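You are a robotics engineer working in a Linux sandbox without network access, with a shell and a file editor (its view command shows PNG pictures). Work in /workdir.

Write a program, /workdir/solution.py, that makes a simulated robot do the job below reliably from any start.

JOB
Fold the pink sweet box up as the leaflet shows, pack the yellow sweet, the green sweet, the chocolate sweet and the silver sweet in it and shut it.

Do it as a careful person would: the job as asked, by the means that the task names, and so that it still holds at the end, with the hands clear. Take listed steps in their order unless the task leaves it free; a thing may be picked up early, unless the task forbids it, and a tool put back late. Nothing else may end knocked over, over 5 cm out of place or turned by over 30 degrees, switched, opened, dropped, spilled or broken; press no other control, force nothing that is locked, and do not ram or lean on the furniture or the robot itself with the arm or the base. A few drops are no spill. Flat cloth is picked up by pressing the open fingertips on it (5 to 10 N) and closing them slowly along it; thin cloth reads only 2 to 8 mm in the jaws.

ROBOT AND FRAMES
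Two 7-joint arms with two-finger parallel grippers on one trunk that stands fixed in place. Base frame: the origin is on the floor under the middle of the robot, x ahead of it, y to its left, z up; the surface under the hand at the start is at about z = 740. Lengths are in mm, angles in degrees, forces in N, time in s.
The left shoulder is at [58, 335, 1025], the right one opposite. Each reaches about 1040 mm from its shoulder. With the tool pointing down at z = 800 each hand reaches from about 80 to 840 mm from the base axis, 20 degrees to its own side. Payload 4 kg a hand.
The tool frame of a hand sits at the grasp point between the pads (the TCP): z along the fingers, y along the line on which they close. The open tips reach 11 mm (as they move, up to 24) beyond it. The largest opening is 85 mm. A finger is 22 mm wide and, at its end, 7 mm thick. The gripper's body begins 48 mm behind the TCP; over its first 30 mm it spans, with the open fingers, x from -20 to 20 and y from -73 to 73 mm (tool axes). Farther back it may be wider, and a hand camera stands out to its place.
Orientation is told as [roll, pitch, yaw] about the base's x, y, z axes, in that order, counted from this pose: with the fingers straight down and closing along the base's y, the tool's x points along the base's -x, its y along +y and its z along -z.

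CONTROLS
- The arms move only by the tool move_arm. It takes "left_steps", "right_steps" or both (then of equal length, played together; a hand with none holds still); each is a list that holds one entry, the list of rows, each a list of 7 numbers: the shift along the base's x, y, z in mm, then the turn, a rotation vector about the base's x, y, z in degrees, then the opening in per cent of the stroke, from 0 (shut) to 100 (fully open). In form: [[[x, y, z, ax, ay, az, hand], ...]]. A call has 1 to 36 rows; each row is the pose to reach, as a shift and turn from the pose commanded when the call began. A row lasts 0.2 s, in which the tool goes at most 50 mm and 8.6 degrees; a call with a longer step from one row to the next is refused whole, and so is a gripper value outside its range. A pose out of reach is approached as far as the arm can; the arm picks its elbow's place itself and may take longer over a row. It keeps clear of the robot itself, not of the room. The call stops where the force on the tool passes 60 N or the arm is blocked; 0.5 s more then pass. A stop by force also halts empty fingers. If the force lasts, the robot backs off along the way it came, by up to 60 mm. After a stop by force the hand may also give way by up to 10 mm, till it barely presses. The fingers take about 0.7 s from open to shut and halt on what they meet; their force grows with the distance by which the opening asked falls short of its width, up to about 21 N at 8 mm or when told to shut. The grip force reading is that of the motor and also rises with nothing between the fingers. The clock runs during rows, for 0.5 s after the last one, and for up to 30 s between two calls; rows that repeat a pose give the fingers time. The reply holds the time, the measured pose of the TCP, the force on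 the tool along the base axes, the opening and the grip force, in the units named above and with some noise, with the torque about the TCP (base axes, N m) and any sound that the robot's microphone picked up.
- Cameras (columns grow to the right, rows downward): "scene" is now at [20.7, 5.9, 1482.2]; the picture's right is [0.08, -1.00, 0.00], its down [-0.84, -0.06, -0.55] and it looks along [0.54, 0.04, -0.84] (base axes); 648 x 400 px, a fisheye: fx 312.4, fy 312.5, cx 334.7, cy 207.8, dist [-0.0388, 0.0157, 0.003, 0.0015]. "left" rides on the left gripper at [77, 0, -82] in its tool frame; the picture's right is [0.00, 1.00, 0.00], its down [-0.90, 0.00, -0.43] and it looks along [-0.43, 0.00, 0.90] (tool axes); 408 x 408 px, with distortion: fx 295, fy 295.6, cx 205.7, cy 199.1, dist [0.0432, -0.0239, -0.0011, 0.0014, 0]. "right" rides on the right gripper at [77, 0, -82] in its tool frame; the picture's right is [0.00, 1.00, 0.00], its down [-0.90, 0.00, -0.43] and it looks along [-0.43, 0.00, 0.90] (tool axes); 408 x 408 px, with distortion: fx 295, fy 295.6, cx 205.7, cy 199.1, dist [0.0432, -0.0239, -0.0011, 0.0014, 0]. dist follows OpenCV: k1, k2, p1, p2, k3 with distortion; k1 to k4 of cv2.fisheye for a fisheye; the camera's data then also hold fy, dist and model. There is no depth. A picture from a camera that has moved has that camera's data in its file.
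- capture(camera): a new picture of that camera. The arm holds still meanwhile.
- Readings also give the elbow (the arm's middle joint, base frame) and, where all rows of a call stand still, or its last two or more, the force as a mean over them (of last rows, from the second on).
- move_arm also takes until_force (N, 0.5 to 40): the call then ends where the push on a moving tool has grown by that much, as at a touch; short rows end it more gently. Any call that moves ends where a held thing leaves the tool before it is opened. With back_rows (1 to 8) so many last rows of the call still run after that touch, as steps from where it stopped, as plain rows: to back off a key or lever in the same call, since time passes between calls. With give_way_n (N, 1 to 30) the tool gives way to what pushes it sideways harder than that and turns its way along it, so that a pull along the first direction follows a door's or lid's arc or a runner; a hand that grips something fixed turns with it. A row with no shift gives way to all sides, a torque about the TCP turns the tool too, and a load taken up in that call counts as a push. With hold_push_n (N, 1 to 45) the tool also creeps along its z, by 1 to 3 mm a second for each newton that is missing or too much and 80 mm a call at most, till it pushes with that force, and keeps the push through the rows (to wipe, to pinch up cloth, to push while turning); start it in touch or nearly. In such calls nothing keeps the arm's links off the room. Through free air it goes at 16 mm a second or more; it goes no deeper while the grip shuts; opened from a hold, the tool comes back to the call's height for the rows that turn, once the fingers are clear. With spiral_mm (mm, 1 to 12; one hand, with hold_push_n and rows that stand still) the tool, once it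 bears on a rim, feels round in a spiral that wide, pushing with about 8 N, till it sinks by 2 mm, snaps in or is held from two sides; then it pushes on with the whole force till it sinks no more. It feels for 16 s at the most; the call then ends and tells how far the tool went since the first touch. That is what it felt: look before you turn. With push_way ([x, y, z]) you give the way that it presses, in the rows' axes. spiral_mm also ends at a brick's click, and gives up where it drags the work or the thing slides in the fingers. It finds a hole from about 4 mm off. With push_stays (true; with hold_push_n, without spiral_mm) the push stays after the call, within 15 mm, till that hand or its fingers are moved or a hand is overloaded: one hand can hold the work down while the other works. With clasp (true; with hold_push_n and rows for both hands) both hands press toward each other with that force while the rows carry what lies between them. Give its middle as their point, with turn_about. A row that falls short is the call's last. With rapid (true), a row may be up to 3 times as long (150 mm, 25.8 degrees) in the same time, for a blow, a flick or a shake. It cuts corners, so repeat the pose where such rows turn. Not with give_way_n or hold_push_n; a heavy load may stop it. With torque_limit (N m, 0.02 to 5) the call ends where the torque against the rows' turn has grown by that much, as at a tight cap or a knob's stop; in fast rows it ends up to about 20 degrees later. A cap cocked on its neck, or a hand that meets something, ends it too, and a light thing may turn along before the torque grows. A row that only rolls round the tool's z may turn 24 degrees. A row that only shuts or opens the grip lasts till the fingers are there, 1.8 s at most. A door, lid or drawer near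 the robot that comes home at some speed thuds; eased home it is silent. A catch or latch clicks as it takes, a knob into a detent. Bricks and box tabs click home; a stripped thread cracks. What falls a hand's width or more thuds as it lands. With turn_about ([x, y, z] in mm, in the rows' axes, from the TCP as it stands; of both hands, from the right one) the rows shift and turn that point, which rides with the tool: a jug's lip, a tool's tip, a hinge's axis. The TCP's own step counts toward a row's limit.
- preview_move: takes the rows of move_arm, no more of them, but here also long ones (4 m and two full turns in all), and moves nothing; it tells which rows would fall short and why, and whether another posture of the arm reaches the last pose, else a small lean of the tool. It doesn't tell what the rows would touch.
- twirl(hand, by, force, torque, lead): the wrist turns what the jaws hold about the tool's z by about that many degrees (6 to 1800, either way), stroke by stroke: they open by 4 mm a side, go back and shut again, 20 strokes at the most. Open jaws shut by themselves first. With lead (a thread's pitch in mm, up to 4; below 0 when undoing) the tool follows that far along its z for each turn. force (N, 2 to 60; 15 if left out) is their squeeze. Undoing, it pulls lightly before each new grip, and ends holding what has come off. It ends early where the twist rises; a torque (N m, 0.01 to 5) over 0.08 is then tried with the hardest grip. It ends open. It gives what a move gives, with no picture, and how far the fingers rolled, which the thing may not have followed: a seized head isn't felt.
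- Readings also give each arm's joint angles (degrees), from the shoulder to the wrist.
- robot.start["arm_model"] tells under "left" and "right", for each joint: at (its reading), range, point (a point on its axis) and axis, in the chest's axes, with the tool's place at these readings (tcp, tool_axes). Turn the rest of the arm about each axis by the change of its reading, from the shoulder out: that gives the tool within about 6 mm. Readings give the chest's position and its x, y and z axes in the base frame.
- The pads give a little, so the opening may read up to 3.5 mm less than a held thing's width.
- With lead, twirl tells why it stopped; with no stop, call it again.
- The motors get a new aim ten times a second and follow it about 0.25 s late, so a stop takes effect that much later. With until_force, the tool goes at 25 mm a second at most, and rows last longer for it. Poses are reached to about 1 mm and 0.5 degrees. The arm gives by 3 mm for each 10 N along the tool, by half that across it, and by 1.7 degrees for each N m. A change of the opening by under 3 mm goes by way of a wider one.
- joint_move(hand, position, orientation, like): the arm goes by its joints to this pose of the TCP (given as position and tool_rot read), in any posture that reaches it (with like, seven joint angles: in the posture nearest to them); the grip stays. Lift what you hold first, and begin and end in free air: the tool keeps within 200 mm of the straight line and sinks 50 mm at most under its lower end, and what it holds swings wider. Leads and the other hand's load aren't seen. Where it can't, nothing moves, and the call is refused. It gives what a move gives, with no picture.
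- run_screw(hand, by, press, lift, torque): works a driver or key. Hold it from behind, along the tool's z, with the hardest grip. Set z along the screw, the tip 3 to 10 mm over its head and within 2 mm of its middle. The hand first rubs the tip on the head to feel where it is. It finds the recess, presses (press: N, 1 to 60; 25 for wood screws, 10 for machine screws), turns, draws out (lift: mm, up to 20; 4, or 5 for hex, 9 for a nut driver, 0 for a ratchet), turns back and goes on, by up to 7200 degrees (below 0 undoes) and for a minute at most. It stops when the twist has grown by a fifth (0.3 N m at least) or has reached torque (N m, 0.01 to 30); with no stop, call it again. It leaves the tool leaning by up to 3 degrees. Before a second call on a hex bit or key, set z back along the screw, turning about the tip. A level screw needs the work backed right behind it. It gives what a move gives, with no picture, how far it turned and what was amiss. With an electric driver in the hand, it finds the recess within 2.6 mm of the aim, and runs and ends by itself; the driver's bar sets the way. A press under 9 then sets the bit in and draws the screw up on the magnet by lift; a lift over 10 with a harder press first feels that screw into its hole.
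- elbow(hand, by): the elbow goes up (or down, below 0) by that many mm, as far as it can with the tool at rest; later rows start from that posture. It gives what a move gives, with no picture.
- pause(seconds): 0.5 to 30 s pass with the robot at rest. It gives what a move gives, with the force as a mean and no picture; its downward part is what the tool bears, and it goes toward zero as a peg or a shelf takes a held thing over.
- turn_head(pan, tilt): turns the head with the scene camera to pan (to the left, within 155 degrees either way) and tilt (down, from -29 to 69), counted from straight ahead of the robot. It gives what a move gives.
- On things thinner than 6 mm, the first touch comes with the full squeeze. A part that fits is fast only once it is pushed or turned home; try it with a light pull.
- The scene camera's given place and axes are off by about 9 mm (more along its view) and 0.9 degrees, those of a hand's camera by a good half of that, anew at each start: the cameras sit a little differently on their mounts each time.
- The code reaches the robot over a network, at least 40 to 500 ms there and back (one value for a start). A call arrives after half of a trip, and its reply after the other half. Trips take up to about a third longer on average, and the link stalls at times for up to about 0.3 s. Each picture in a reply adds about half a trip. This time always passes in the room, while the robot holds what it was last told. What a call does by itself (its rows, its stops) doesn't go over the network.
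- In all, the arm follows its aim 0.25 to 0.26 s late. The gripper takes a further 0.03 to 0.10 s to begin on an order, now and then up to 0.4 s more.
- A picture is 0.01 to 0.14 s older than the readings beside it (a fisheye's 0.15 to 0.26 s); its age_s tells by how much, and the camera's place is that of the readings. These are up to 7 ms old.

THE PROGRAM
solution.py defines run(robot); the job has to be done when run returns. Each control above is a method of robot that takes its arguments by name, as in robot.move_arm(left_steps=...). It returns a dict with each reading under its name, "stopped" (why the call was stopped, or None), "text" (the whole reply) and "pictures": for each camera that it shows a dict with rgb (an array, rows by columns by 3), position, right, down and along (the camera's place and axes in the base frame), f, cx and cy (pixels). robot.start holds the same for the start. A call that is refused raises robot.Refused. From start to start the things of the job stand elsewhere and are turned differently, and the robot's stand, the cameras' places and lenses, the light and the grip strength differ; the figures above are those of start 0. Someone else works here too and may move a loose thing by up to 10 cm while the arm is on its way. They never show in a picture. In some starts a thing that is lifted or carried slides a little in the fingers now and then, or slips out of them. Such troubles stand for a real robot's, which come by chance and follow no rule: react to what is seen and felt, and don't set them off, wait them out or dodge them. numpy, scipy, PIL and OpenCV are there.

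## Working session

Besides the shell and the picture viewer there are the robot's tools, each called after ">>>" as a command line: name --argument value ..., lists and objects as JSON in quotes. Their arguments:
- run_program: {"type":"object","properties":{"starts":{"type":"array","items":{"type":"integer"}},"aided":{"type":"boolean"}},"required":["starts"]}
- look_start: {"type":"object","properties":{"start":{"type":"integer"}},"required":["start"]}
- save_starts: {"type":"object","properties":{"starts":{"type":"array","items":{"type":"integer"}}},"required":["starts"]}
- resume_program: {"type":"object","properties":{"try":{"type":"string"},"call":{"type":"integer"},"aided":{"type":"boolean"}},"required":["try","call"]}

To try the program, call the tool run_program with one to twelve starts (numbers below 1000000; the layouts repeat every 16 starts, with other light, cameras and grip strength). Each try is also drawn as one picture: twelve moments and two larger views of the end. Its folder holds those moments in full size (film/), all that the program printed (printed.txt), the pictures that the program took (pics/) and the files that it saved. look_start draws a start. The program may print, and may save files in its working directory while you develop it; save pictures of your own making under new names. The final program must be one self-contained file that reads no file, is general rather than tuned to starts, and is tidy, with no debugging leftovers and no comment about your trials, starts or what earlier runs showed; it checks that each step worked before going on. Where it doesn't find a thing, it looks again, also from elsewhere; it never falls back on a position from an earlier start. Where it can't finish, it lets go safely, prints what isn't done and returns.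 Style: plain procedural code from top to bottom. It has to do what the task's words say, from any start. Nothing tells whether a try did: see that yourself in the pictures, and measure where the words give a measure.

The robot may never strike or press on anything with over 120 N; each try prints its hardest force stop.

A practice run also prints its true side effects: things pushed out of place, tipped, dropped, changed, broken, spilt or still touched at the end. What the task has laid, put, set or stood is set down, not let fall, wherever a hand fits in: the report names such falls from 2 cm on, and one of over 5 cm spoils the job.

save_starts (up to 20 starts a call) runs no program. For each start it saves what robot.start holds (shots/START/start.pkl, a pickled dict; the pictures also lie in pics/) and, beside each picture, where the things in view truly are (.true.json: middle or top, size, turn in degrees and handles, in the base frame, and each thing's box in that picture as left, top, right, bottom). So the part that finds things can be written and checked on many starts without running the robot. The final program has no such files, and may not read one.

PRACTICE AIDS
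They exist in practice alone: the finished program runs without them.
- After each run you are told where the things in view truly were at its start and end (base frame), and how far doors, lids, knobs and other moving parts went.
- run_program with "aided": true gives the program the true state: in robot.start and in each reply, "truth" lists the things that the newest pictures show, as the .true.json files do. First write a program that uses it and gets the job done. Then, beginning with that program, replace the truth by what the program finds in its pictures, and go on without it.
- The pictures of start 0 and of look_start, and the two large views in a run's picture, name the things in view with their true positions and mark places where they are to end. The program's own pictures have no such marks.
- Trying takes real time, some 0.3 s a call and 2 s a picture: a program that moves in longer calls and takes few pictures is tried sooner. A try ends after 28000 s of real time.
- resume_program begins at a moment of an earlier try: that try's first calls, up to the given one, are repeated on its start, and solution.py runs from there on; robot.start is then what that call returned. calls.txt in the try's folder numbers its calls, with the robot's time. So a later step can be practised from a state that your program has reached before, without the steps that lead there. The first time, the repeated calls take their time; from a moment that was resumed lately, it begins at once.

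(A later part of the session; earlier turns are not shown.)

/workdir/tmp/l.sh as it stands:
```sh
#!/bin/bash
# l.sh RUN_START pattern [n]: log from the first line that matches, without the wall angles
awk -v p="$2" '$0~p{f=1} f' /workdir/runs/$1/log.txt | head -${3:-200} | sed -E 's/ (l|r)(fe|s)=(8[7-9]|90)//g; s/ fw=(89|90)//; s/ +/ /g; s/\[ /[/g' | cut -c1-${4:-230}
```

>>> resume_program --try "061_start7" --call 215 --aided true

```text
start 7: the program ran to its end; ended at 649 s after 129 calls; force stops 0; side effects: none; picture: runs/062_start7/film.png
truly, at the start (base frame, mm): pink sweet box middle [405.0, -164.0, 741.0], turned -171.0 degrees; yellow sweet middle [500.0, 163.0, 753.0], turned 57.0 degrees; pink sweet box inside top [405.0, -166.0, 743.0], turned -171.0 degrees; green sweet middle [540.0, 225.0, 753.0], turned 57.0 degrees; chocolate sweet middle [438.0, 204.0, 753.0], turned 57.0 degrees; silver sweet middle [478.0, 266.0, 752.0], turned 57.0 degrees; pink sweet box front wall middle [390.0, -63.0, 741.0], turned to -0.0 degrees (shut 90.0, open 0.0); pink sweet box left front ear middle [505.0, -45.0, 741.0], turned to -0.0 degrees (shut 90.0, open 0.0); pink sweet box left side middle [521.0, -147.0, 741.0], turned to 0.0 degrees (shut 90.0, open 0.0); sweets tray middle [489.0, 214.0, 746.0], turned 57.0 degrees; pink sweet box wall top middle [385.0, -35.0, 741.0], turned to -0.0 degrees (shut 90.0, open 0.0); pink sweet box inner wall middle [381.0, -7.0, 741.0], turned to -0.0 degrees (shut 90.0, open 0.0); sweet box leaflet middle [676.0, -214.0, 873.0], turned -85.0 degrees; pink sweet box back wall middle [421.0, -265.0, 741.0], turned to -0.0 degrees (shut 90.0, open 0.0); pink sweet box left back ear middle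 [536.0, -247.0, 741.0], turned to 0.0 degrees (shut 90.0, open 0.0); pink sweet box right front ear middle [274.0, -81.0, 741.0], turned to -0.0 degrees (shut 90.0, open 0.0)
truly, at the end (base frame, mm): pink sweet box middle [360.0, -171.0, 741.0], turned 179.0 degrees; yellow sweet middle [392.0, -197.0, 752.0], turned 132.0 degrees; pink sweet box inside top [360.0, -173.0, 743.0], turned 179.0 degrees; green sweet middle [326.0, -191.0, 752.0], turned 90.0 degrees; chocolate sweet middle [394.0, -145.0, 752.0], turned 89.0 degrees; silver sweet middle [326.0, -144.0, 751.0], turned 56.0 degrees; pink sweet box wall top middle [361.0, -98.0, 793.0], turned to 87.5 degrees (shut 90.0, open 0.0); pink sweet box lid flap middle [359.0, -247.0, 932.0], turned to 58.5 degrees (shut 90.0, open 0.0); pink sweet box front wall middle [362.0, -94.0, 767.0], turned to 89.4 degrees (shut 90.0, open 0.0); pink sweet box inner wall middle [361.0, -101.0, 768.0], turned to 91.7 degrees (shut 90.0, open 0.0); pink sweet box right lid wing middle [272.0, -252.0, 853.0], turned to 89.7 degrees (shut 90.0, open 0.0); pink sweet box left lid wing middle [445.0, -255.0, 853.0], turned to 93.5 degrees (shut 90.0, open 0.0); pink sweet box lid middle [359.0, -273.0, 852.0], turned to 46.3 degrees (shut 90.0, open 0.0); pink sweet box right side middle [268.0, -170.0, 767.0], turned to 89.1 degrees (shut 90.0, open 0.0); pink sweet box left side middle [452.0, -173.0, 767.0], turned to 89.1 degrees (shut 90.0, open 0.0); pink sweet box right back ear middle [296.0, -245.0, 767.0], turned to 86.3 degrees (shut 90.0, open 0.0)
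truly, parts that move: pink sweet box front wall turns from 90 (shut) to 0 (open) degrees: -0 at the start, -0.3 to 90.5 on the way, 89.4 at the end; pink sweet box left front ear turns from 90 (shut) to 0 (open) degrees: -0 at the start, -78.9 to 148.6 on the way, 89.6 at the end; pink sweet box left side turns from 90 (shut) to 0 (open) degrees: 0 at the start, 0 to 161.5 on the way, 89.1 at the end; pink sweet box wall top turns from 90 (shut) to 0 (open) degrees: -0 at the start, -0 to 136.1 on the way, 87.5 at the end; pink sweet box inner wall turns from 90 (shut) to 0 (open) degrees: -0 at the start, -0 to 108.7 on the way, 91.7 at the end; pink sweet box back wall turns from 90 (shut) to 0 (open) degrees: -0 at the start, -0.2 to 90.5 on the way, 49.7 at the end; pink sweet box left back ear turns from 90 (shut) to 0 (open) degrees: 0 at the start, -78.8 to 153.7 on the way, 87.8 at the end; pink sweet box right front ear turns from 90 (shut) to 0 (open) degrees: -0 at the start, -78.8 to 148.1 on the way, 89.6 at the end
```

```bash
cd /workdir; sed -i 's#sed -E .s/ (l|r)(fe|s)#sed -E '"'"'s/ (iw=(8[7-9]|9[0-3])|wt=(8[6-9]|90)|[lr]be=8[0-9])//g; s/array//; s/np.float64//g; s/ (l|r)(fe|s)#' tmp/l.sh; tmp/l.sh 062_start7 "match" 95 200 | grep -v " 400 0"
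```

```text
 438 match 7 left yellow 130 0.88 yaw 0 err [-0.1 -1.5]
 444 match 10 left yellow 60 0.82 yaw 0 err [-0.1 -2.5]
 444 picked yellow False (75.0, 42) w 58.4 f 0.1 l tip [139.6 351. 30. ] F [-1. 0.8 0.2] (([492., 192., 753.]), 56.0, 0)
 447 match 13 left yellow 130 0.86 yaw 0 err [-0. -1.6]
 455 match 16 left yellow 60 0.84 yaw 0 err [-2. -1.6]
 460 picked yellow True (15.0, 42) w 41.2 f 12.7 l tip [131.6 379.8 70.7] F [-0.4 0.3 -0.5] (([493., 190., 818.]), 57.0, 0)
 464 locate 22 ('left',) moved 0.4 err [-0.8 0.9 0.9] mis [0.03, 0.02]
 468 . 24 l tip [33.3 -27.7 5.1] F [-0.5 -0.1 1.2] w41.2 bw=26 llw=94 lf=51 rlw=90 STOP
 470 . 25 l tip [33.3 -27.7 8.1] F [0.9 -0.4 0.2] w54.8 bw=26 llw=94 lf=51 rlw=90 
 471 . 26 l tip [33.3 -27.1 108.9] F [0.9 0.3 -0.2] w54.4 bw=26 llw=94 lf=51 rlw=90 
 472 match 28 left yellow 130 0.82 yaw 0 err [0.2 0.9]
 472 packed yellow [32.9 -26.8 12. ] (132.0, 0)
 479 match 33 left green 130 0.75 yaw 60 err [-1.1 -4. ]
 485 match 36 left green 60 0.73 yaw 60 err [-2.1 -5. ]
 490 picked green True (60.0, 34) w 33.9 f 12.8 l tip [178.7 410.5 69.7] F [-0.4 0.3 0.2] (([541., 225., 817.]), 60.0, 0)
 495 locate 42 ('left',) moved 1.5 err [-0.5 1.7 1.1] mis [0.03, 0.02]
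 499 . 44 l tip [-32.9 -27.5 4.5] F [0.5 -1.2 -0.7] w33.9 bw=26 llw=94 lf=51 rlw=90 STOP
 501 . 45 l tip [-32.9 -27.5 7.1] F [-1. 0.4 -0.5] w47.2 bw=26 llw=94 lf=51 rlw=90 
 502 . 46 l tip [-32.5 -29.4 106.9] F [-0.1 -0.3 0.5] w47.2 bw=26 llw=94 lf=51 rlw=90 
 503 match 48 left green 130 0.76 yaw 90 err [0.5 -3.3]
 503 packed green [-32.6 -22.6 12. ] (90.0, 0)
 512 match 53 left chocolate 130 0.92 yaw 57 err [0.5 0.6]
 518 match 56 left chocolate 60 0.85 yaw 57 err [1.5 -0.4]
 523 picked chocolate True (57.0, 40) w 39.8 f 13.2 l tip [81.7 390.1 67.7] F [1. 0.1 0.2] (([440., 202., 816.]), 57.0, 0)
 527 locate 62 ('left',) moved 3.1 err [-0.3 0.1 0.5] mis [0.04, 0.13]
 531 . 64 l tip [33.6 26.6 3.8] F [0.2 0. -0.5] w39.8 bw=26 STOP
 533 . 65 l tip [33.7 26.6 6.8] F [0.4 2.1 0.1] w52.4 bw=26 
 535 . 66 l tip [33.4 25.1 106.2] F [-0.1 -0.8 0.2] w52.4 bw=26 llw=94 
 536 match 68 left chocolate 130 0.94 yaw 0 err [-1.3 0.1]
 536 packed chocolate [34.1 26.2 12. ] (89.0, 0)
 544 match 73 left silver 130 0.95 yaw 90 err [-0.6 -0.8]
 550 match 76 left silver 60 0.97 yaw 90 err [0.4 1.2]
 555 picked silver True (90.0, 31) w 31.6 f 15.0 l tip [113. 456. 67.6] F [0.3 0.3 -0.7] (([476., 267., 814.]), 57.0, 0)
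 559 locate 82 ('left',) moved 1.0 err [-0.2 -0.2 0.2] mis [0.04, 0.09]
 564 . 84 l tip [-33.8 25.2 4.7] F [0.7 -0.1 0. ] w31.6 bw=26 STOP
 565 . 85 l tip [-33.9 25.1 7.2] F [0. -1. -0.4] w44.6 bw=26 
 567 . 86 l tip [-33.3 24.7 104.3] F [-1. -0.7 1.3] w44.6 bw=26 rlw=90 
 569 match 88 left silver 130 0.96 yaw 90 err [0.8 -0.2]
 569 packed silver [-34.1 26.7 11. ] (56.0, 0)
 570 match 90 left silver 130 0.96 yaw 90 err [0.8 -0.2]
 570 == pack_sweets call 90 j7 {'left': 142.9, 'right': 39.5} bw=26 llw=94
 574 lid (18, 11) llw=94 lf=51 rlw=90 [-0.2 -0.2 0.2]
 582 . 95 l tip [-1.3 74.7 97.7] F [0.5 0. 0.2] w0.2 | r tip [-0.8 -359. 200. ] F [0. -0.6 0.1] w0.0 bw=26 lf=51 
 582 locate 97 ('left',) moved 1.0 err [-0.1 -0.6 -0. ] mis [0.04, 0.02]
 585 . 98 l tip [-0.8 73.6 65.9] F [0.7 -0.8 0.6] w0.2 bw=26 lf=51 
 587 . 99 l tip [0.6 73.2 57.2] F [-0. 0.1 -0.3] w0.2 bw=26 lf=51 STOP
 589 . 100 l tip [0.6 75.1 54. ] F [-0.5 3. 14.8] w0.2 bw=25 lf=51 
 589 press True l tip [0.6 75.1 54. ] F [-0.5 3. 14.8]
 589 locate 103 ('left', 'right') moved 0.7 err [-0.2 -0.5 0.2] mis [0.04, 0.03, 0.14]
 594 . 104 r tip [-1.2 -237. 64.7] F [-0.6 -0.4 0.2] w0.0 lfe=91 llw=94 l=2 lf=51 rfe=91 rlw=90 
 601 . 105 r tip [-26.1 9.1 97.3] F [0.5 -0.8 0.7] w0.0 bw=90 lfe=91 l=63 lf=51 rfe=91 rlw=90 
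 603 . 106 l tip [0.2 77.1 64.5] F [-0.4 0.2 -0.6] w0.2 bw=90 l=63 lf=51 rlw=90 
 604 . 107 l tip [0.3 78.2 70.5] F [-0.2 2.7 -1. ] w0.2 llw=94 l=63 lf=45 rlw=90 
 608 . 109 l tip [25.4 81.2 116.3] F [1. 0.5 0. ] w0.2 bw=90 l=63 lf=45 rlw=90 
 610 . 110 l tip [25.4 77.7 108.1] F [0.3 -0.3 0. ] w0.2 bw=90 l=63 lf=47 rlw=90 
 613 . 111 r tip [-0.6 -100.2 29.9] F [-0.2 0.2 -0.7] w0.0 bw=90 lbe=90 llw=94 l=62 lf=54 rbe=90 
 614 . 112 r tip [-1.7 -89.4 28.8] F [-0.9 -1.6 0. ] w0.0 bw=90 lbe=90 l=61 lf=54 rbe=90 rlw=90 
 618 . 113 l tip [25.1 72.3 82.4] F [-0.1 4.3 1.5] w0.2 | r tip [-0.6 -90.1 29.6] F [-0.1 -4.2 0.8] w0.0 bw=90 lbe=90 llw=94 l=68 lf=94 rbe=90 
 619 . 114 l tip [25. 71.4 82.5] F [0.3 3.5 0.9] w0.2 bw=90 lbe=90 llw=94 l=68 lf=96 rbe=90 
 621 . 115 l tip [24.9 72.3 67.7] F [1.1 4.7 1.1] w0.2 bw=90 lbe=90 l=74 lf=102 rbe=90 
 623 . 116 l tip [24.3 74.9 54. ] F [0.9 4.5 1.7] w0.2 bw=89 lbe=90 l=80 lf=97 rbe=90 STOP
 625 . 117 l tip [23.9 77.1 53.7] F [0.4 0.8 -0.1] w0.2 bw=88 lbe=90 l=81 lf=95 rbe=90 
 628 . 118 l tip [24.2 95. 62.2] F [0.8 0.5 -0.8] w0.2 bw=67 l=48 rlw=90 
 630 . 119 l tip [0.5 28.9 104.5] F [-0.7 0.4 0. ] w0.2 bw=66 llw=94 l=49 lf=58 rlw=90 
 631 . 120 l tip [0.5 33.4 84.8] F [0.8 -0.9 -0.3] w0.2 bw=66 llw=94 l=49 lf=58 rlw=90 
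 634 . 121 l tip [-0.5 37.4 53.2] F [0.6 0.7 1.8] w0.2 bw=66 l=51 lf=77 
 636 . 122 r tip [-0.9 -149.8 160.1] F [0.2 0. -0.2] w0.0 llw=94 l=56 lf=71 
 639 . 123 l tip [-1.4 37.3 84.1] F [-0.2 0.5 -0.2] w0.2 l=46 lf=58 rlw=90 
 640 . 124 l tip [-0.6 96.4 184.4] F [-0.6 0.4 -0.5] w0.2 bw=50 llw=94 l=46 lf=58 rlw=90 
 643 lid (98, 83) llw=94 l=46 lf=58 rlw=90 [-0.2 -19.5 0.2]
 643 == shut_lid call 128 j7 {'left': 125.2, 'right': 79.5} llw=94 l=46 lf=58 rlw=90
 643 END llw=94 l=46 lf=58 rlw=90 [-0.2 -19.5 0.2]
```

```bash
cd /workdir
ls runs/062_start7/pics/*.png | xargs -n1 basename | tail -14 | tr '\n' ' '; python3 - <<'EOF'
import glob,cv2,numpy as np
f=sorted(glob.glob('/workdir/runs/062_start7/pics/*.png'))[-13:]
f=f[1:4]+f[-4:-1]; ims=[]
for x in f:
    i=cv2.imread(x)
    if 'scene' in x: i=cv2.resize(i[70:342,230:502],(408,408),interpolation=cv2.INTER_CUBIC)
    i=i.copy(); cv2.putText(i,x.split('/')[-1][:-4],(4,16),0,.55,(0,255,255),2); ims.append(i)
cv2.imwrite('/workdir/tmp/a.png',np.vstack([np.hstack(ims[i:i+3]) for i in (0,3)]))
EOF
```

```text
342_left.png 344_left.png 346_scene.png 347_left.png 348_right.png 350_scene.png 351_left.png 355_scene.png 356_left.png 357_right.png 381_scene.png 382_left.png 383_right.png 384_scene.png 
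```

View /workdir/tmp/a.png

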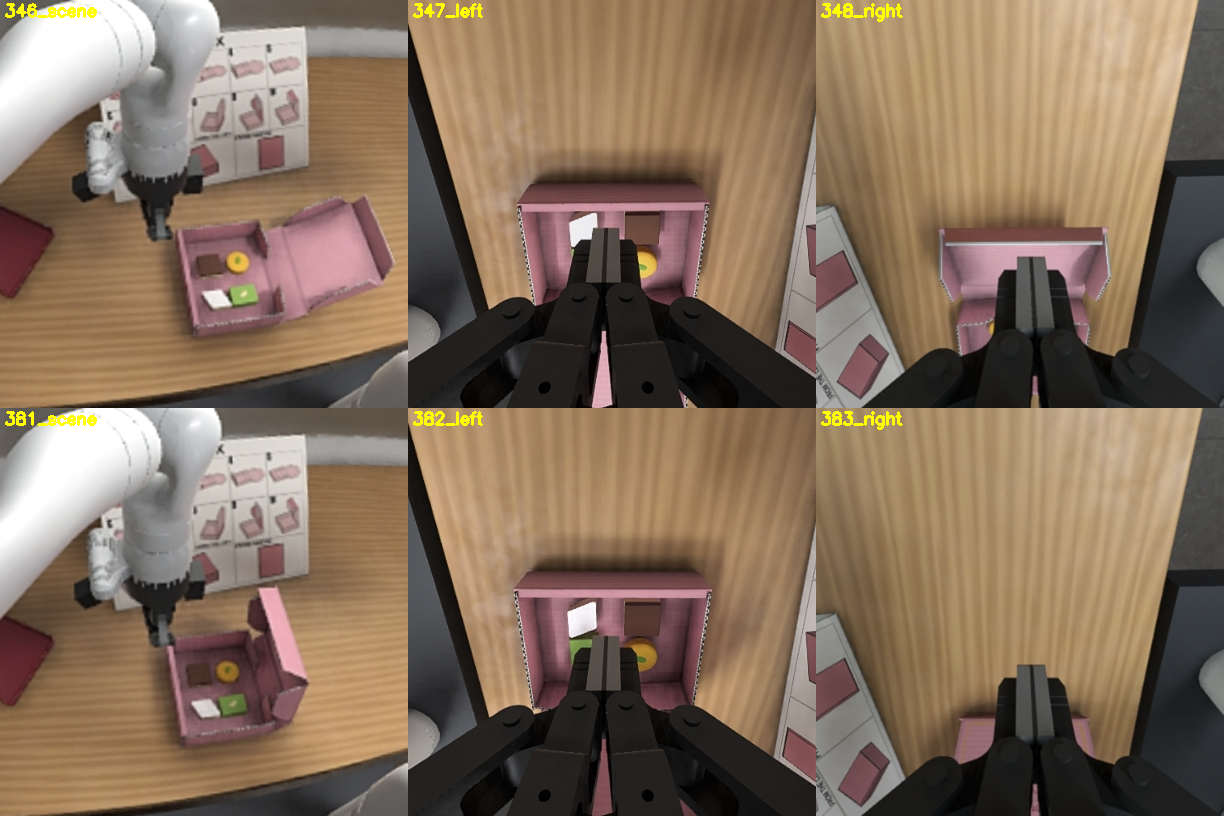

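```bash
cd /workdir && cat build.sh && wc -l src/* && cat src/a_head.py src/b_vision.py
```

```text
#!/bin/bash
cd /workdir; cat src/*.py > solution.py; for x in "$@"; do cat src/$x.txt >> solution.py; done; python3 -m py_compile solution.py && wc -l solution.py
  117 src/a_head.py
  230 src/b_vision.py
  265 src/c_move.py
  240 src/d_fold.py
   81 src/debug.txt
   91 src/e_pack.py
   89 src/f_shut.py
    1 src/x1.txt
    5 src/x2.txt
   13 src/z_run.py
 1132 total
"""Fold the pink sweet box, pack the four sweets in it and shut it.

Box frame: the origin is on the table under the middle of the box's base, v points to the
front wall, u to the side away from the robot, z up.  Lengths in mm, angles in degrees.
"""
import cv2
import numpy as np
from scipy.optimize import least_squares
from scipy.spatial.transform import Rotation

TABLE = 740.0
UP = np.array([0.0, 0.0, 1.0])
HANDS = ('left', 'right')
SHOULDERS = {'left': np.array([60, 335, 1025]), 'right': np.array([60, -335, 1025])}
FINGERS_DOWN = np.diag([-1.0, 1.0, -1.0])
HALF_FINGER = 11.8
ENDS = {'near': -1, 'far': 1}

# Name: outline, the turns that tell it apart, the heights between which it shows its colour,
# the ways to grip it (turn, width) and its place in the box.
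SWEETS = {
    'yellow': ([(21 * np.cos(a), 21 * np.sin(a)) for a in np.arange(24) * np.pi / 12], [0], (12, 15),
               [(a, 42) for a in range(0, 180, 15)], (33, -28)),
    'green': ([(-23, 17), (23, 17), (23, -17), (-23, -17)], range(0, 180, 3), (6, 22),
              [(0, 34), (90, 46)], (-33, -28)),
    'chocolate': ([(-20, 20), (20, 20), (20, -20), (-20, -20)], range(0, 90, 3), (18, 22),
                  [(0, 40), (90, 40)], (33, 26)),
    'silver': ([(-22.8, 15.4), (10.3, 15.4), (22.8, -15.4), (-10.3, -15.4)], range(0, 180, 3), (21, 21),
               [(0, 31), (-68, 31)], (-33, 26))}

NOW = {}        # the robot, the box's place (x, y, yaw) and the place chosen for the work
READ = {}       # the newest readings
AIM = {}        # hand: commanded position, rotation and opening
MOUNT = {}      # camera: measured error of its mount (shift, turn) in its own axes
WOOD = {}       # camera: the table's colour in its pictures
FOLDS = {}      # panel: the angle at which it stands
UNSURE = set()  # panels whose angle is known only roughly


class Failed(Exception):
    """A step did not work, also when tried again."""


def cs(angle):
    return np.array([np.cos(np.radians(angle)), np.sin(np.radians(angle))])


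def turn(*rotvec):
    return Rotation.from_rotvec(np.array(rotvec, float), degrees=True).as_matrix()


def wrap(angle, period=360):
    return (angle + period / 2) % period - period / 2


def to_world(points, place=None):
    x, y, yaw = NOW['place'] if place is None else place
    return np.asarray(points, float) @ turn(0, 0, yaw).T + [x, y, TABLE]


def to_box(points):
    x, y, yaw = NOW['place']
    return (np.asarray(points, float) - [x, y, TABLE]) @ turn(0, 0, yaw)


# ---------------------------------------------------------------- the box's shape

def both_halves(half):
    return half + [(-u, v) for u, v in reversed(half)]


def along_outline(corners, spacing=5.0):
    corners = np.array(corners, float)
    return np.vstack([np.linspace(a, b, int(np.linalg.norm(b - a) / spacing) + 1, endpoint=False)
                      for a, b in zip(corners, np.roll(corners, -1, axis=0))])


def panel_list():
    """Each panel of the flat blank: name, parent's index, point on its hinge, way out, outline."""
    panels = [
        ('base', None, (0, 0), (0, 1), both_halves([(91.5, -76.5), (91.5, 76.5)])),
        ('front', 0, (0, 76.5), (0, 1), both_halves([(91.8, 76.5), (91.8, 127.6)])),
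        ('top', 1, (0, 127.6), (0, 1), both_halves([(89, 127.6), (89, 134.4)])),
        ('inner', 2, (0, 134.4), (0, 1), both_halves(
            [(89, 134.4), (86, 182.5), (69, 182.5), (66, 185.5), (35, 185.5), (32, 182.5)])),
        ('back', 0, (0, -76.5), (0, -1), both_halves([(91.5, -76.5), (91.5, -127.6)])),
        ('lid', 4, (0, -127.6), (0, -1), both_halves([(87.5, -127.6), (87.5, -271.4)])),
        ('flap', 5, (0, -271.4), (0, -1), both_halves([(82, -271.4), (70.5, -313.6)]))]
    wing = [(87.5, -134), (102, -141), (117, -159), (128.8, -181), (128.8, -247), (87.5, -263.5)]
    ear = [(94, 73.2), (140.7, 73.2), (140.7, 112), (131, 131.5), (94, 131.5)]
    for end, s in ENDS.items():
        side = len(panels)
        panels.append((end + ' side', 0, (s * 91.5, 0), (s, 0),
                       [(s * 91.5, -73.2), (s * 142.6, -73.2), (s * 142.6, 73.2), (s * 91.5, 73.2)]))
        panels.append((end + ' front ear', side, (0, 73.2), (0, 1), [(s * u, v) for u, v in ear]))
        panels.append((end + ' back ear', side, (0, -73.2), (0, -1), [(s * u, -v) for u, v in ear]))
        panels.append((end + ' wing', 5, (s * 87.5, 0), (s, 0), [(s * u, v) for u, v in wing]))
    return [(*panel[:4], along_outline(panel[4])) for panel in panels]


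PANELS = panel_list()


def box_faces(folds):
    """Name and outline, in the box frame, of both faces of every panel at these fold angles."""
    frames, faces = [], []
    for name, parent, hinge, way, outline in PANELS:
        rot, shift = (np.eye(3), np.zeros(3)) if parent is None else frames[parent]
        hinge = np.array([*hinge, 1.0])
        fold = turn(*np.cross([*way, 0], UP) * folds.get(name, 0))
        rot, shift = rot @ fold, shift + rot @ (hinge - fold @ hinge)
        frames.append((rot, shift))
        for z in (0.0, 2.0):
            faces.append((name, np.c_[outline, np.full(len(outline), z)] @ rot.T + shift))
    return faces


# ---------------------------------------------------------------- pictures

def look(camera):
    """A new picture, with its colours told as differences from the table's wood."""
    view = dict(NOW['robot'].capture(camera=camera)['pictures'][camera], camera=camera)
    logs = np.log(cv2.GaussianBlur(view['rgb'].astype(np.float32), (0, 0), 0.7) + 4)
    colour = np.dstack([logs[..., 0] - logs[..., 1], logs[..., 2] - logs[..., 1], logs[..., 1]])
    red, blue, light = colour.transpose(2, 0, 1)
    brown = (red > 0.05) & (red < 0.6) & (blue < -0.18) & (blue > -0.7) & (light > 3.5)
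    if brown.mean() > 0.1 or camera not in WOOD:
        WOOD[camera] = np.median(colour[brown], axis=0)
    view['colour'] = colour - WOOD[camera]
    red, blue, light = view['colour'].transpose(2, 0, 1)
    view['wood'] = (abs(red) < 0.15) & (blue < 0.17) & (blue > -0.3) & (light > -1.3)
    view['pink'] = (red > -0.07) & (red < 0.33) & (blue > 0.23) & (light > -1.0)
    return view


def project(view, points, mount=None):
    """Pixels of points that are given in the base frame."""
    mount = MOUNT.get(view['camera'], np.zeros(6)) if mount is None else mount
    axes = np.array([view['right'], view['down'], view['along']])
    seen = ((np.asarray(points, float) - view['position']) @ axes.T - mount[:3]) @ turn(*mount[3:])
    x, y, z = np.moveaxis(seen, -1, 0)
    k = view['dist']
    if view['model'] == 'fisheye':
        radius = np.hypot(x, y) + 1e-9
        t = np.arctan2(radius, z)
        scale = t * (1 + k[0] * t ** 2 + k[1] * t ** 4 + k[2] * t ** 6 + k[3] * t ** 8) / radius
        a, b = x * scale, y * scale
    else:
        x, y = x / np.maximum(z, 5), y / np.maximum(z, 5)
        r2 = np.minimum(x * x + y * y, 1.2)
        scale = 1 + k[0] * r2 + k[1] * r2 ** 2 + k[4] * r2 ** 3
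        a = x * scale + 2 * k[2] * x * y + k[3] * (r2 + 2 * x * x)
        b = y * scale + 2 * k[3] * x * y + k[2] * (r2 + 2 * y * y)
    return np.stack([view['f'] * a + view['cx'], view['fy'] * b + view['cy']], axis=-1)


def sample(image, pixels, outside=0):
    pixels = np.clip(pixels, -1e4, 1e4).astype(np.float32)
    return cv2.remap(image.astype(np.float32), pixels[..., 0], pixels[..., 1], cv2.INTER_LINEAR,
                     borderValue=(outside,) * 3)


def grid(xs, ys, z):
    x, y = np.meshgrid(xs, ys, indexing='ij')
    return np.dstack([x, y, np.full(x.shape, float(z))])


def silhouette(view, outlines):
    mask = np.zeros(view['wood'].shape, np.uint8)
    for pixels in outlines:
        cv2.fillPoly(mask, [np.clip(pixels * 8, -1e5, 1e5).round().astype(np.int32)], 1, shift=3)
    return mask


def edge_matches(view, faces, place, reach):
    """Points of the box's silhouette, the card-to-wood edge seen near each, and its normal."""
    outlines = [project(view, to_world(points, place)) for _, points in faces]
    mask = silhouette(view, outlines)
    sure = [i for i, (name, _) in enumerate(faces) if name not in UNSURE]
    rough = silhouette(view, [p for i, p in enumerate(outlines) if i not in sure])
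    points = np.vstack([faces[i][1] for i in sure])
    pixels = np.vstack([outlines[i] for i in sure])
    before, after = (np.vstack([np.roll(outlines[i], k, axis=0) for i in sure]) for k in (1, -1))
    normal = (after - before)[:, ::-1] * [1, -1]
    normal /= np.linalg.norm(normal, axis=1, keepdims=True) + 1e-9
    straight = abs(((pixels - before) * normal).sum(1)) < 0.1 * np.linalg.norm(pixels - before, axis=1)
    covered = sample(mask, pixels[:, None] + normal[:, None] * [[-2.0], [2.0]], 1) > 0.5
    normal[covered[:, 1]] *= -1
    steps = np.arange(-reach - 6, reach + 7)
    lines = pixels[:, None] + normal[:, None] * steps[:, None]
    pink, wood, blue = (sample(im, lines) for im in (view['pink'], view['wood'], view['colour'][..., 1]))
    usable = straight & (covered[:, 0] != covered[:, 1]) & (sample(rough, lines).max(1) == 0)
    matches = []
    for i in np.flatnonzero(usable):
        starts = 6 + np.flatnonzero((wood[i, 6:-6] >= 0.5) & (wood[i, 5:-7] < 0.5))
        starts = [j for j in starts if wood[i, j + 1:j + 5].min() > 0.5 and pink[i, j - 6:j].sum() > 1.5]
        if starts:
            j = min(starts, key=lambda j: abs(steps[j]))
            inside, outside = blue[i, j - 4:j - 2].mean(), blue[i, j + 2:j + 4].mean()
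            if inside - outside > 0.15:
                share = np.clip((blue[i, j - 2:j + 2] - outside) / (inside - outside), 0, 1)
                edge = pixels[i] + normal[i] * (steps[j] - 2.5 + share.sum())
                matches.append([*points[i], *edge, *normal[i]])
    return np.array(matches).reshape(-1, 7)


def fit_box(views, place, reaches=(12, 6, 4), calibrate=False):
    """The box's place that best explains its edges, and how many edge points agree with it.

    With calibrate, the errors of the cameras' mounts are measured along with it.
    """
    faces = box_faces(FOLDS)
    cameras = sorted({view['camera'] for view in views}) if calibrate else []
    values = np.concatenate([place] + [MOUNT.get(camera, np.zeros(6)) for camera in cameras])
    prior = np.r_[place, np.zeros(6 * len(cameras))]
    spread = np.r_[10, 10, 3, [6, 6, 6, 0.7, 0.7, 0.7] * len(cameras)]

    def misses(values, matches):
        mounts = dict(zip(cameras, values[3:].reshape(-1, 6)))
        parts = [(values - prior) / spread]
        for view, m in zip(views, matches):
            pixels = project(view, to_world(m[:, :3], values[:3]), mounts.get(view['camera']))
            parts.append(((pixels - m[:, 3:5]) * m[:, 5:]).sum(1))
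        return np.concatenate(parts)

    for reach in reaches:
        matches = [edge_matches(view, faces, values[:3], reach if view['camera'] in HANDS else reach // 3 + 2)
                   for view in views]
        result = least_squares(misses, values, args=(matches,), loss='soft_l1', x_scale=spread)
        values = result.x
        MOUNT.update(zip(cameras, values[3:].reshape(-1, 6)))
    return values[:3], int((abs(result.fun[len(values):]) < 2).sum())


def mismatch(views, place, folds):
    """Share of the box's area in these pictures that contradicts this place and these folds."""
    faces = box_faces(folds)
    wrong = area = 0
    for view in views:
        mask = silhouette(view, [project(view, to_world(points, place)) for _, points in faces]) > 0
        _, blobs = cv2.connectedComponents(view['pink'].astype(np.uint8))
        pink = view['pink'] & np.isin(blobs, np.unique(blobs[mask]))
        wrong += (mask & view['wood']).sum() + (pink & ~mask).sum()
        area += (mask & (view['wood'] | pink)).sum()
    return (wrong + 1) / (area + 1)


def measure_fold(views, name, angles):
    """The one of these angles at which the pictures show this panel; it is kept in FOLDS."""
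    FOLDS[name] = float(min(angles, key=lambda a: mismatch(views, NOW['place'], {**FOLDS, name: a})))
    return FOLDS[name]


def search_box(view, yaws):
    """The box's rough place from the scene picture alone, or None."""
    ground = grid(np.arange(100, 1000, 5), np.arange(-900, 700, 5), TABLE)
    pink = sample(view['pink'] & (view['colour'][..., 2] > -0.3), project(view, ground)) > 0.5
    pink = cv2.morphologyEx(pink.astype(np.uint8), cv2.MORPH_OPEN, np.ones((5, 5), np.uint8))
    count, blobs, stats, _ = cv2.connectedComponentsWithStats(pink)
    if count < 2 or stats[1:, 4].max() < 300:
        return None
    middle = ground[blobs == 1 + stats[1:, 4].argmax()].mean(axis=0)
    points = np.vstack([p for _, p in box_faces(FOLDS)[::2]])[::6]
    vote = cv2.GaussianBlur(view['pink'].astype(np.float32) - view['wood'], (0, 0), 2)
    shifts = grid(np.arange(-100, 101, 10), np.arange(-100, 101, 10), 0).reshape(-1, 1, 3)
    guesses = []
    for yaw in yaws:
        turned = points @ turn(0, 0, yaw).T
        origins = shifts + middle - turned.mean(axis=0) * [1, 1, 0]
        scores = sample(vote, project(view, origins + turned)).mean(axis=1)
        guesses.append((scores.max(), *origins[scores.argmax(), 0, :2], yaw))
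    best = max(guesses)
    rival = max((g for g in guesses if abs(wrap(g[3] - best[3])) > 90), default=best)
    places = [fit_box([view], np.array(g[1:]), (24, 12, 6))[0] for g in {best, rival}]
    place = min(places, key=lambda place: mismatch([view], place, FOLDS))
    return place if mismatch([view], place, FOLDS) < 0.3 else None


def working_place(view):
    """A place for the box that both arms reach well and that has free table around it."""
    xs, ys = np.arange(0, 1100, 5), np.arange(-900, 700, 5)
    blank = silhouette(view, [project(view, to_world(points)) for _, points in box_faces(FOLDS)])
    free = view['wood'] | (cv2.dilate(blank, np.ones((5, 5), np.uint8)) > 0)
    free = (sample(free, project(view, grid(xs, ys, TABLE))) > 0.5).astype(np.uint8)
    free = cv2.morphologyEx(free, cv2.MORPH_CLOSE, np.ones((3, 3), np.uint8))
    room = 5 * (cv2.distanceTransform(free, cv2.DIST_L2, 5) - cv2.distanceTransform(1 - free, cv2.DIST_L2, 5))
    needed = along_outline([(-168, -260), (-168, 130), (-95, 215), (95, 215), (150, 130), (195, 40),
                            (195, -260), (60, -350), (-60, -350)], 15)
    origins = grid(np.arange(300, 700, 5), np.arange(-300, 50, 5), 0).reshape(-1, 3)[:, :2]
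    cells = (origins[:, None] + needed - [xs[0], ys[0]]) / 5
    clear = np.minimum(sample(room, cells[..., ::-1]), 16)
    reach = np.linalg.norm(origins[:, None] + [[140, 80], [30, -35]] - SHOULDERS['left'][:2], axis=2).max(axis=1)
    score = (clear.min(axis=1) + clear.mean(axis=1) - 0.01 * np.maximum(reach - 660, 0) ** 2
             - 0.1 * np.linalg.norm(origins - [480, -170], axis=1))
    return np.r_[origins[score.argmax()], 0.0]


def sweet_pixels(view, name):
    red, blue, light = view['colour'].transpose(2, 0, 1)
    return {'yellow': (blue < -0.3) & (red > -0.25) & (light > -0.5),
            'green': (red < -0.28) & (blue < 0.05) & (light > -0.5),
            'chocolate': (red > -0.06) & (red < 0.3) & (blue > 0.04) & (blue < 0.31) & (abs(light + 0.8) < 0.6),
            'silver': (red < -0.1) & (blue > 0.18) & (light > 0.1)}[name]


def match_sweet(view, name, middle, radius):
    """How well (0 to 1), where (x, y) and at which turn a sweet shows within radius of middle."""
    outline, yaws, (low, high) = SWEETS[name][:3]
    cell = max(1, radius / 130)
    steps = np.arange(-radius, radius, cell)
    ground = grid(middle[0] + steps, middle[1] + steps, TABLE + high)
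    image = sample(sweet_pixels(view, name), project(view, ground))
    to_camera = view['position'] - [*middle[:2], TABLE + low]
    half = int(48 / cell)
    best = (0.0, np.array(middle[:2]), 0)
    for yaw in yaws:
        top = np.array(outline) @ turn(0, 0, yaw)[:2, :2].T
        corners = np.vstack([top, top + (high - low) * to_camera[:2] / to_camera[2]])[:, ::-1] / cell + half
        inside = np.zeros((2 * half + 1,) * 2, np.uint8)
        cv2.fillConvexPoly(inside, cv2.convexHull((corners * 8).round().astype(np.int32)), 1, shift=3)
        around = (cv2.distanceTransform(1 - inside, cv2.DIST_L2, 5) < 9 / cell) & (inside == 0)
        score = cv2.filter2D(image, -1, inside / inside.sum() - around / around.sum())
        peak = np.unravel_index(score.argmax(), score.shape)
        if score[peak] > best[0]:
            best = (float(score[peak]), ground[peak][:2], yaw)
    return best


def best_grip(view, name, spot, yaw):
    """The hand's bearing and the sweet's width for the grip that leaves the fingers the most room."""
    walls = along_outline(both_halves([(84, -66), (84, 62)]), 3)
    things = [NOW['place'][:2] + walls @ turn(0, 0, NOW['place'][2])[:2, :2].T]
    for other in SWEETS.keys() - {name}:
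        score, place, turned = match_sweet(view, other, spot, 130)
        if score > 0.45:
            things.append(place + along_outline(SWEETS[other][0], 3) @ turn(0, 0, turned)[:2, :2].T)
    things = np.vstack(things) - spot

    def merit(grip):
        bearing, width = grip
        x, y = abs(things @ turn(0, 0, bearing)[:2, :2]).T
        room = np.maximum(x - HALF_FINGER, y - width / 2 - 15).min()
        return min(room, 4) - abs(bearing - 80) / 90 - width / 8

    return max(((45 + wrap(yaw + a - 45, 180), width) for a, width in SWEETS[name][3]), key=merit)
```

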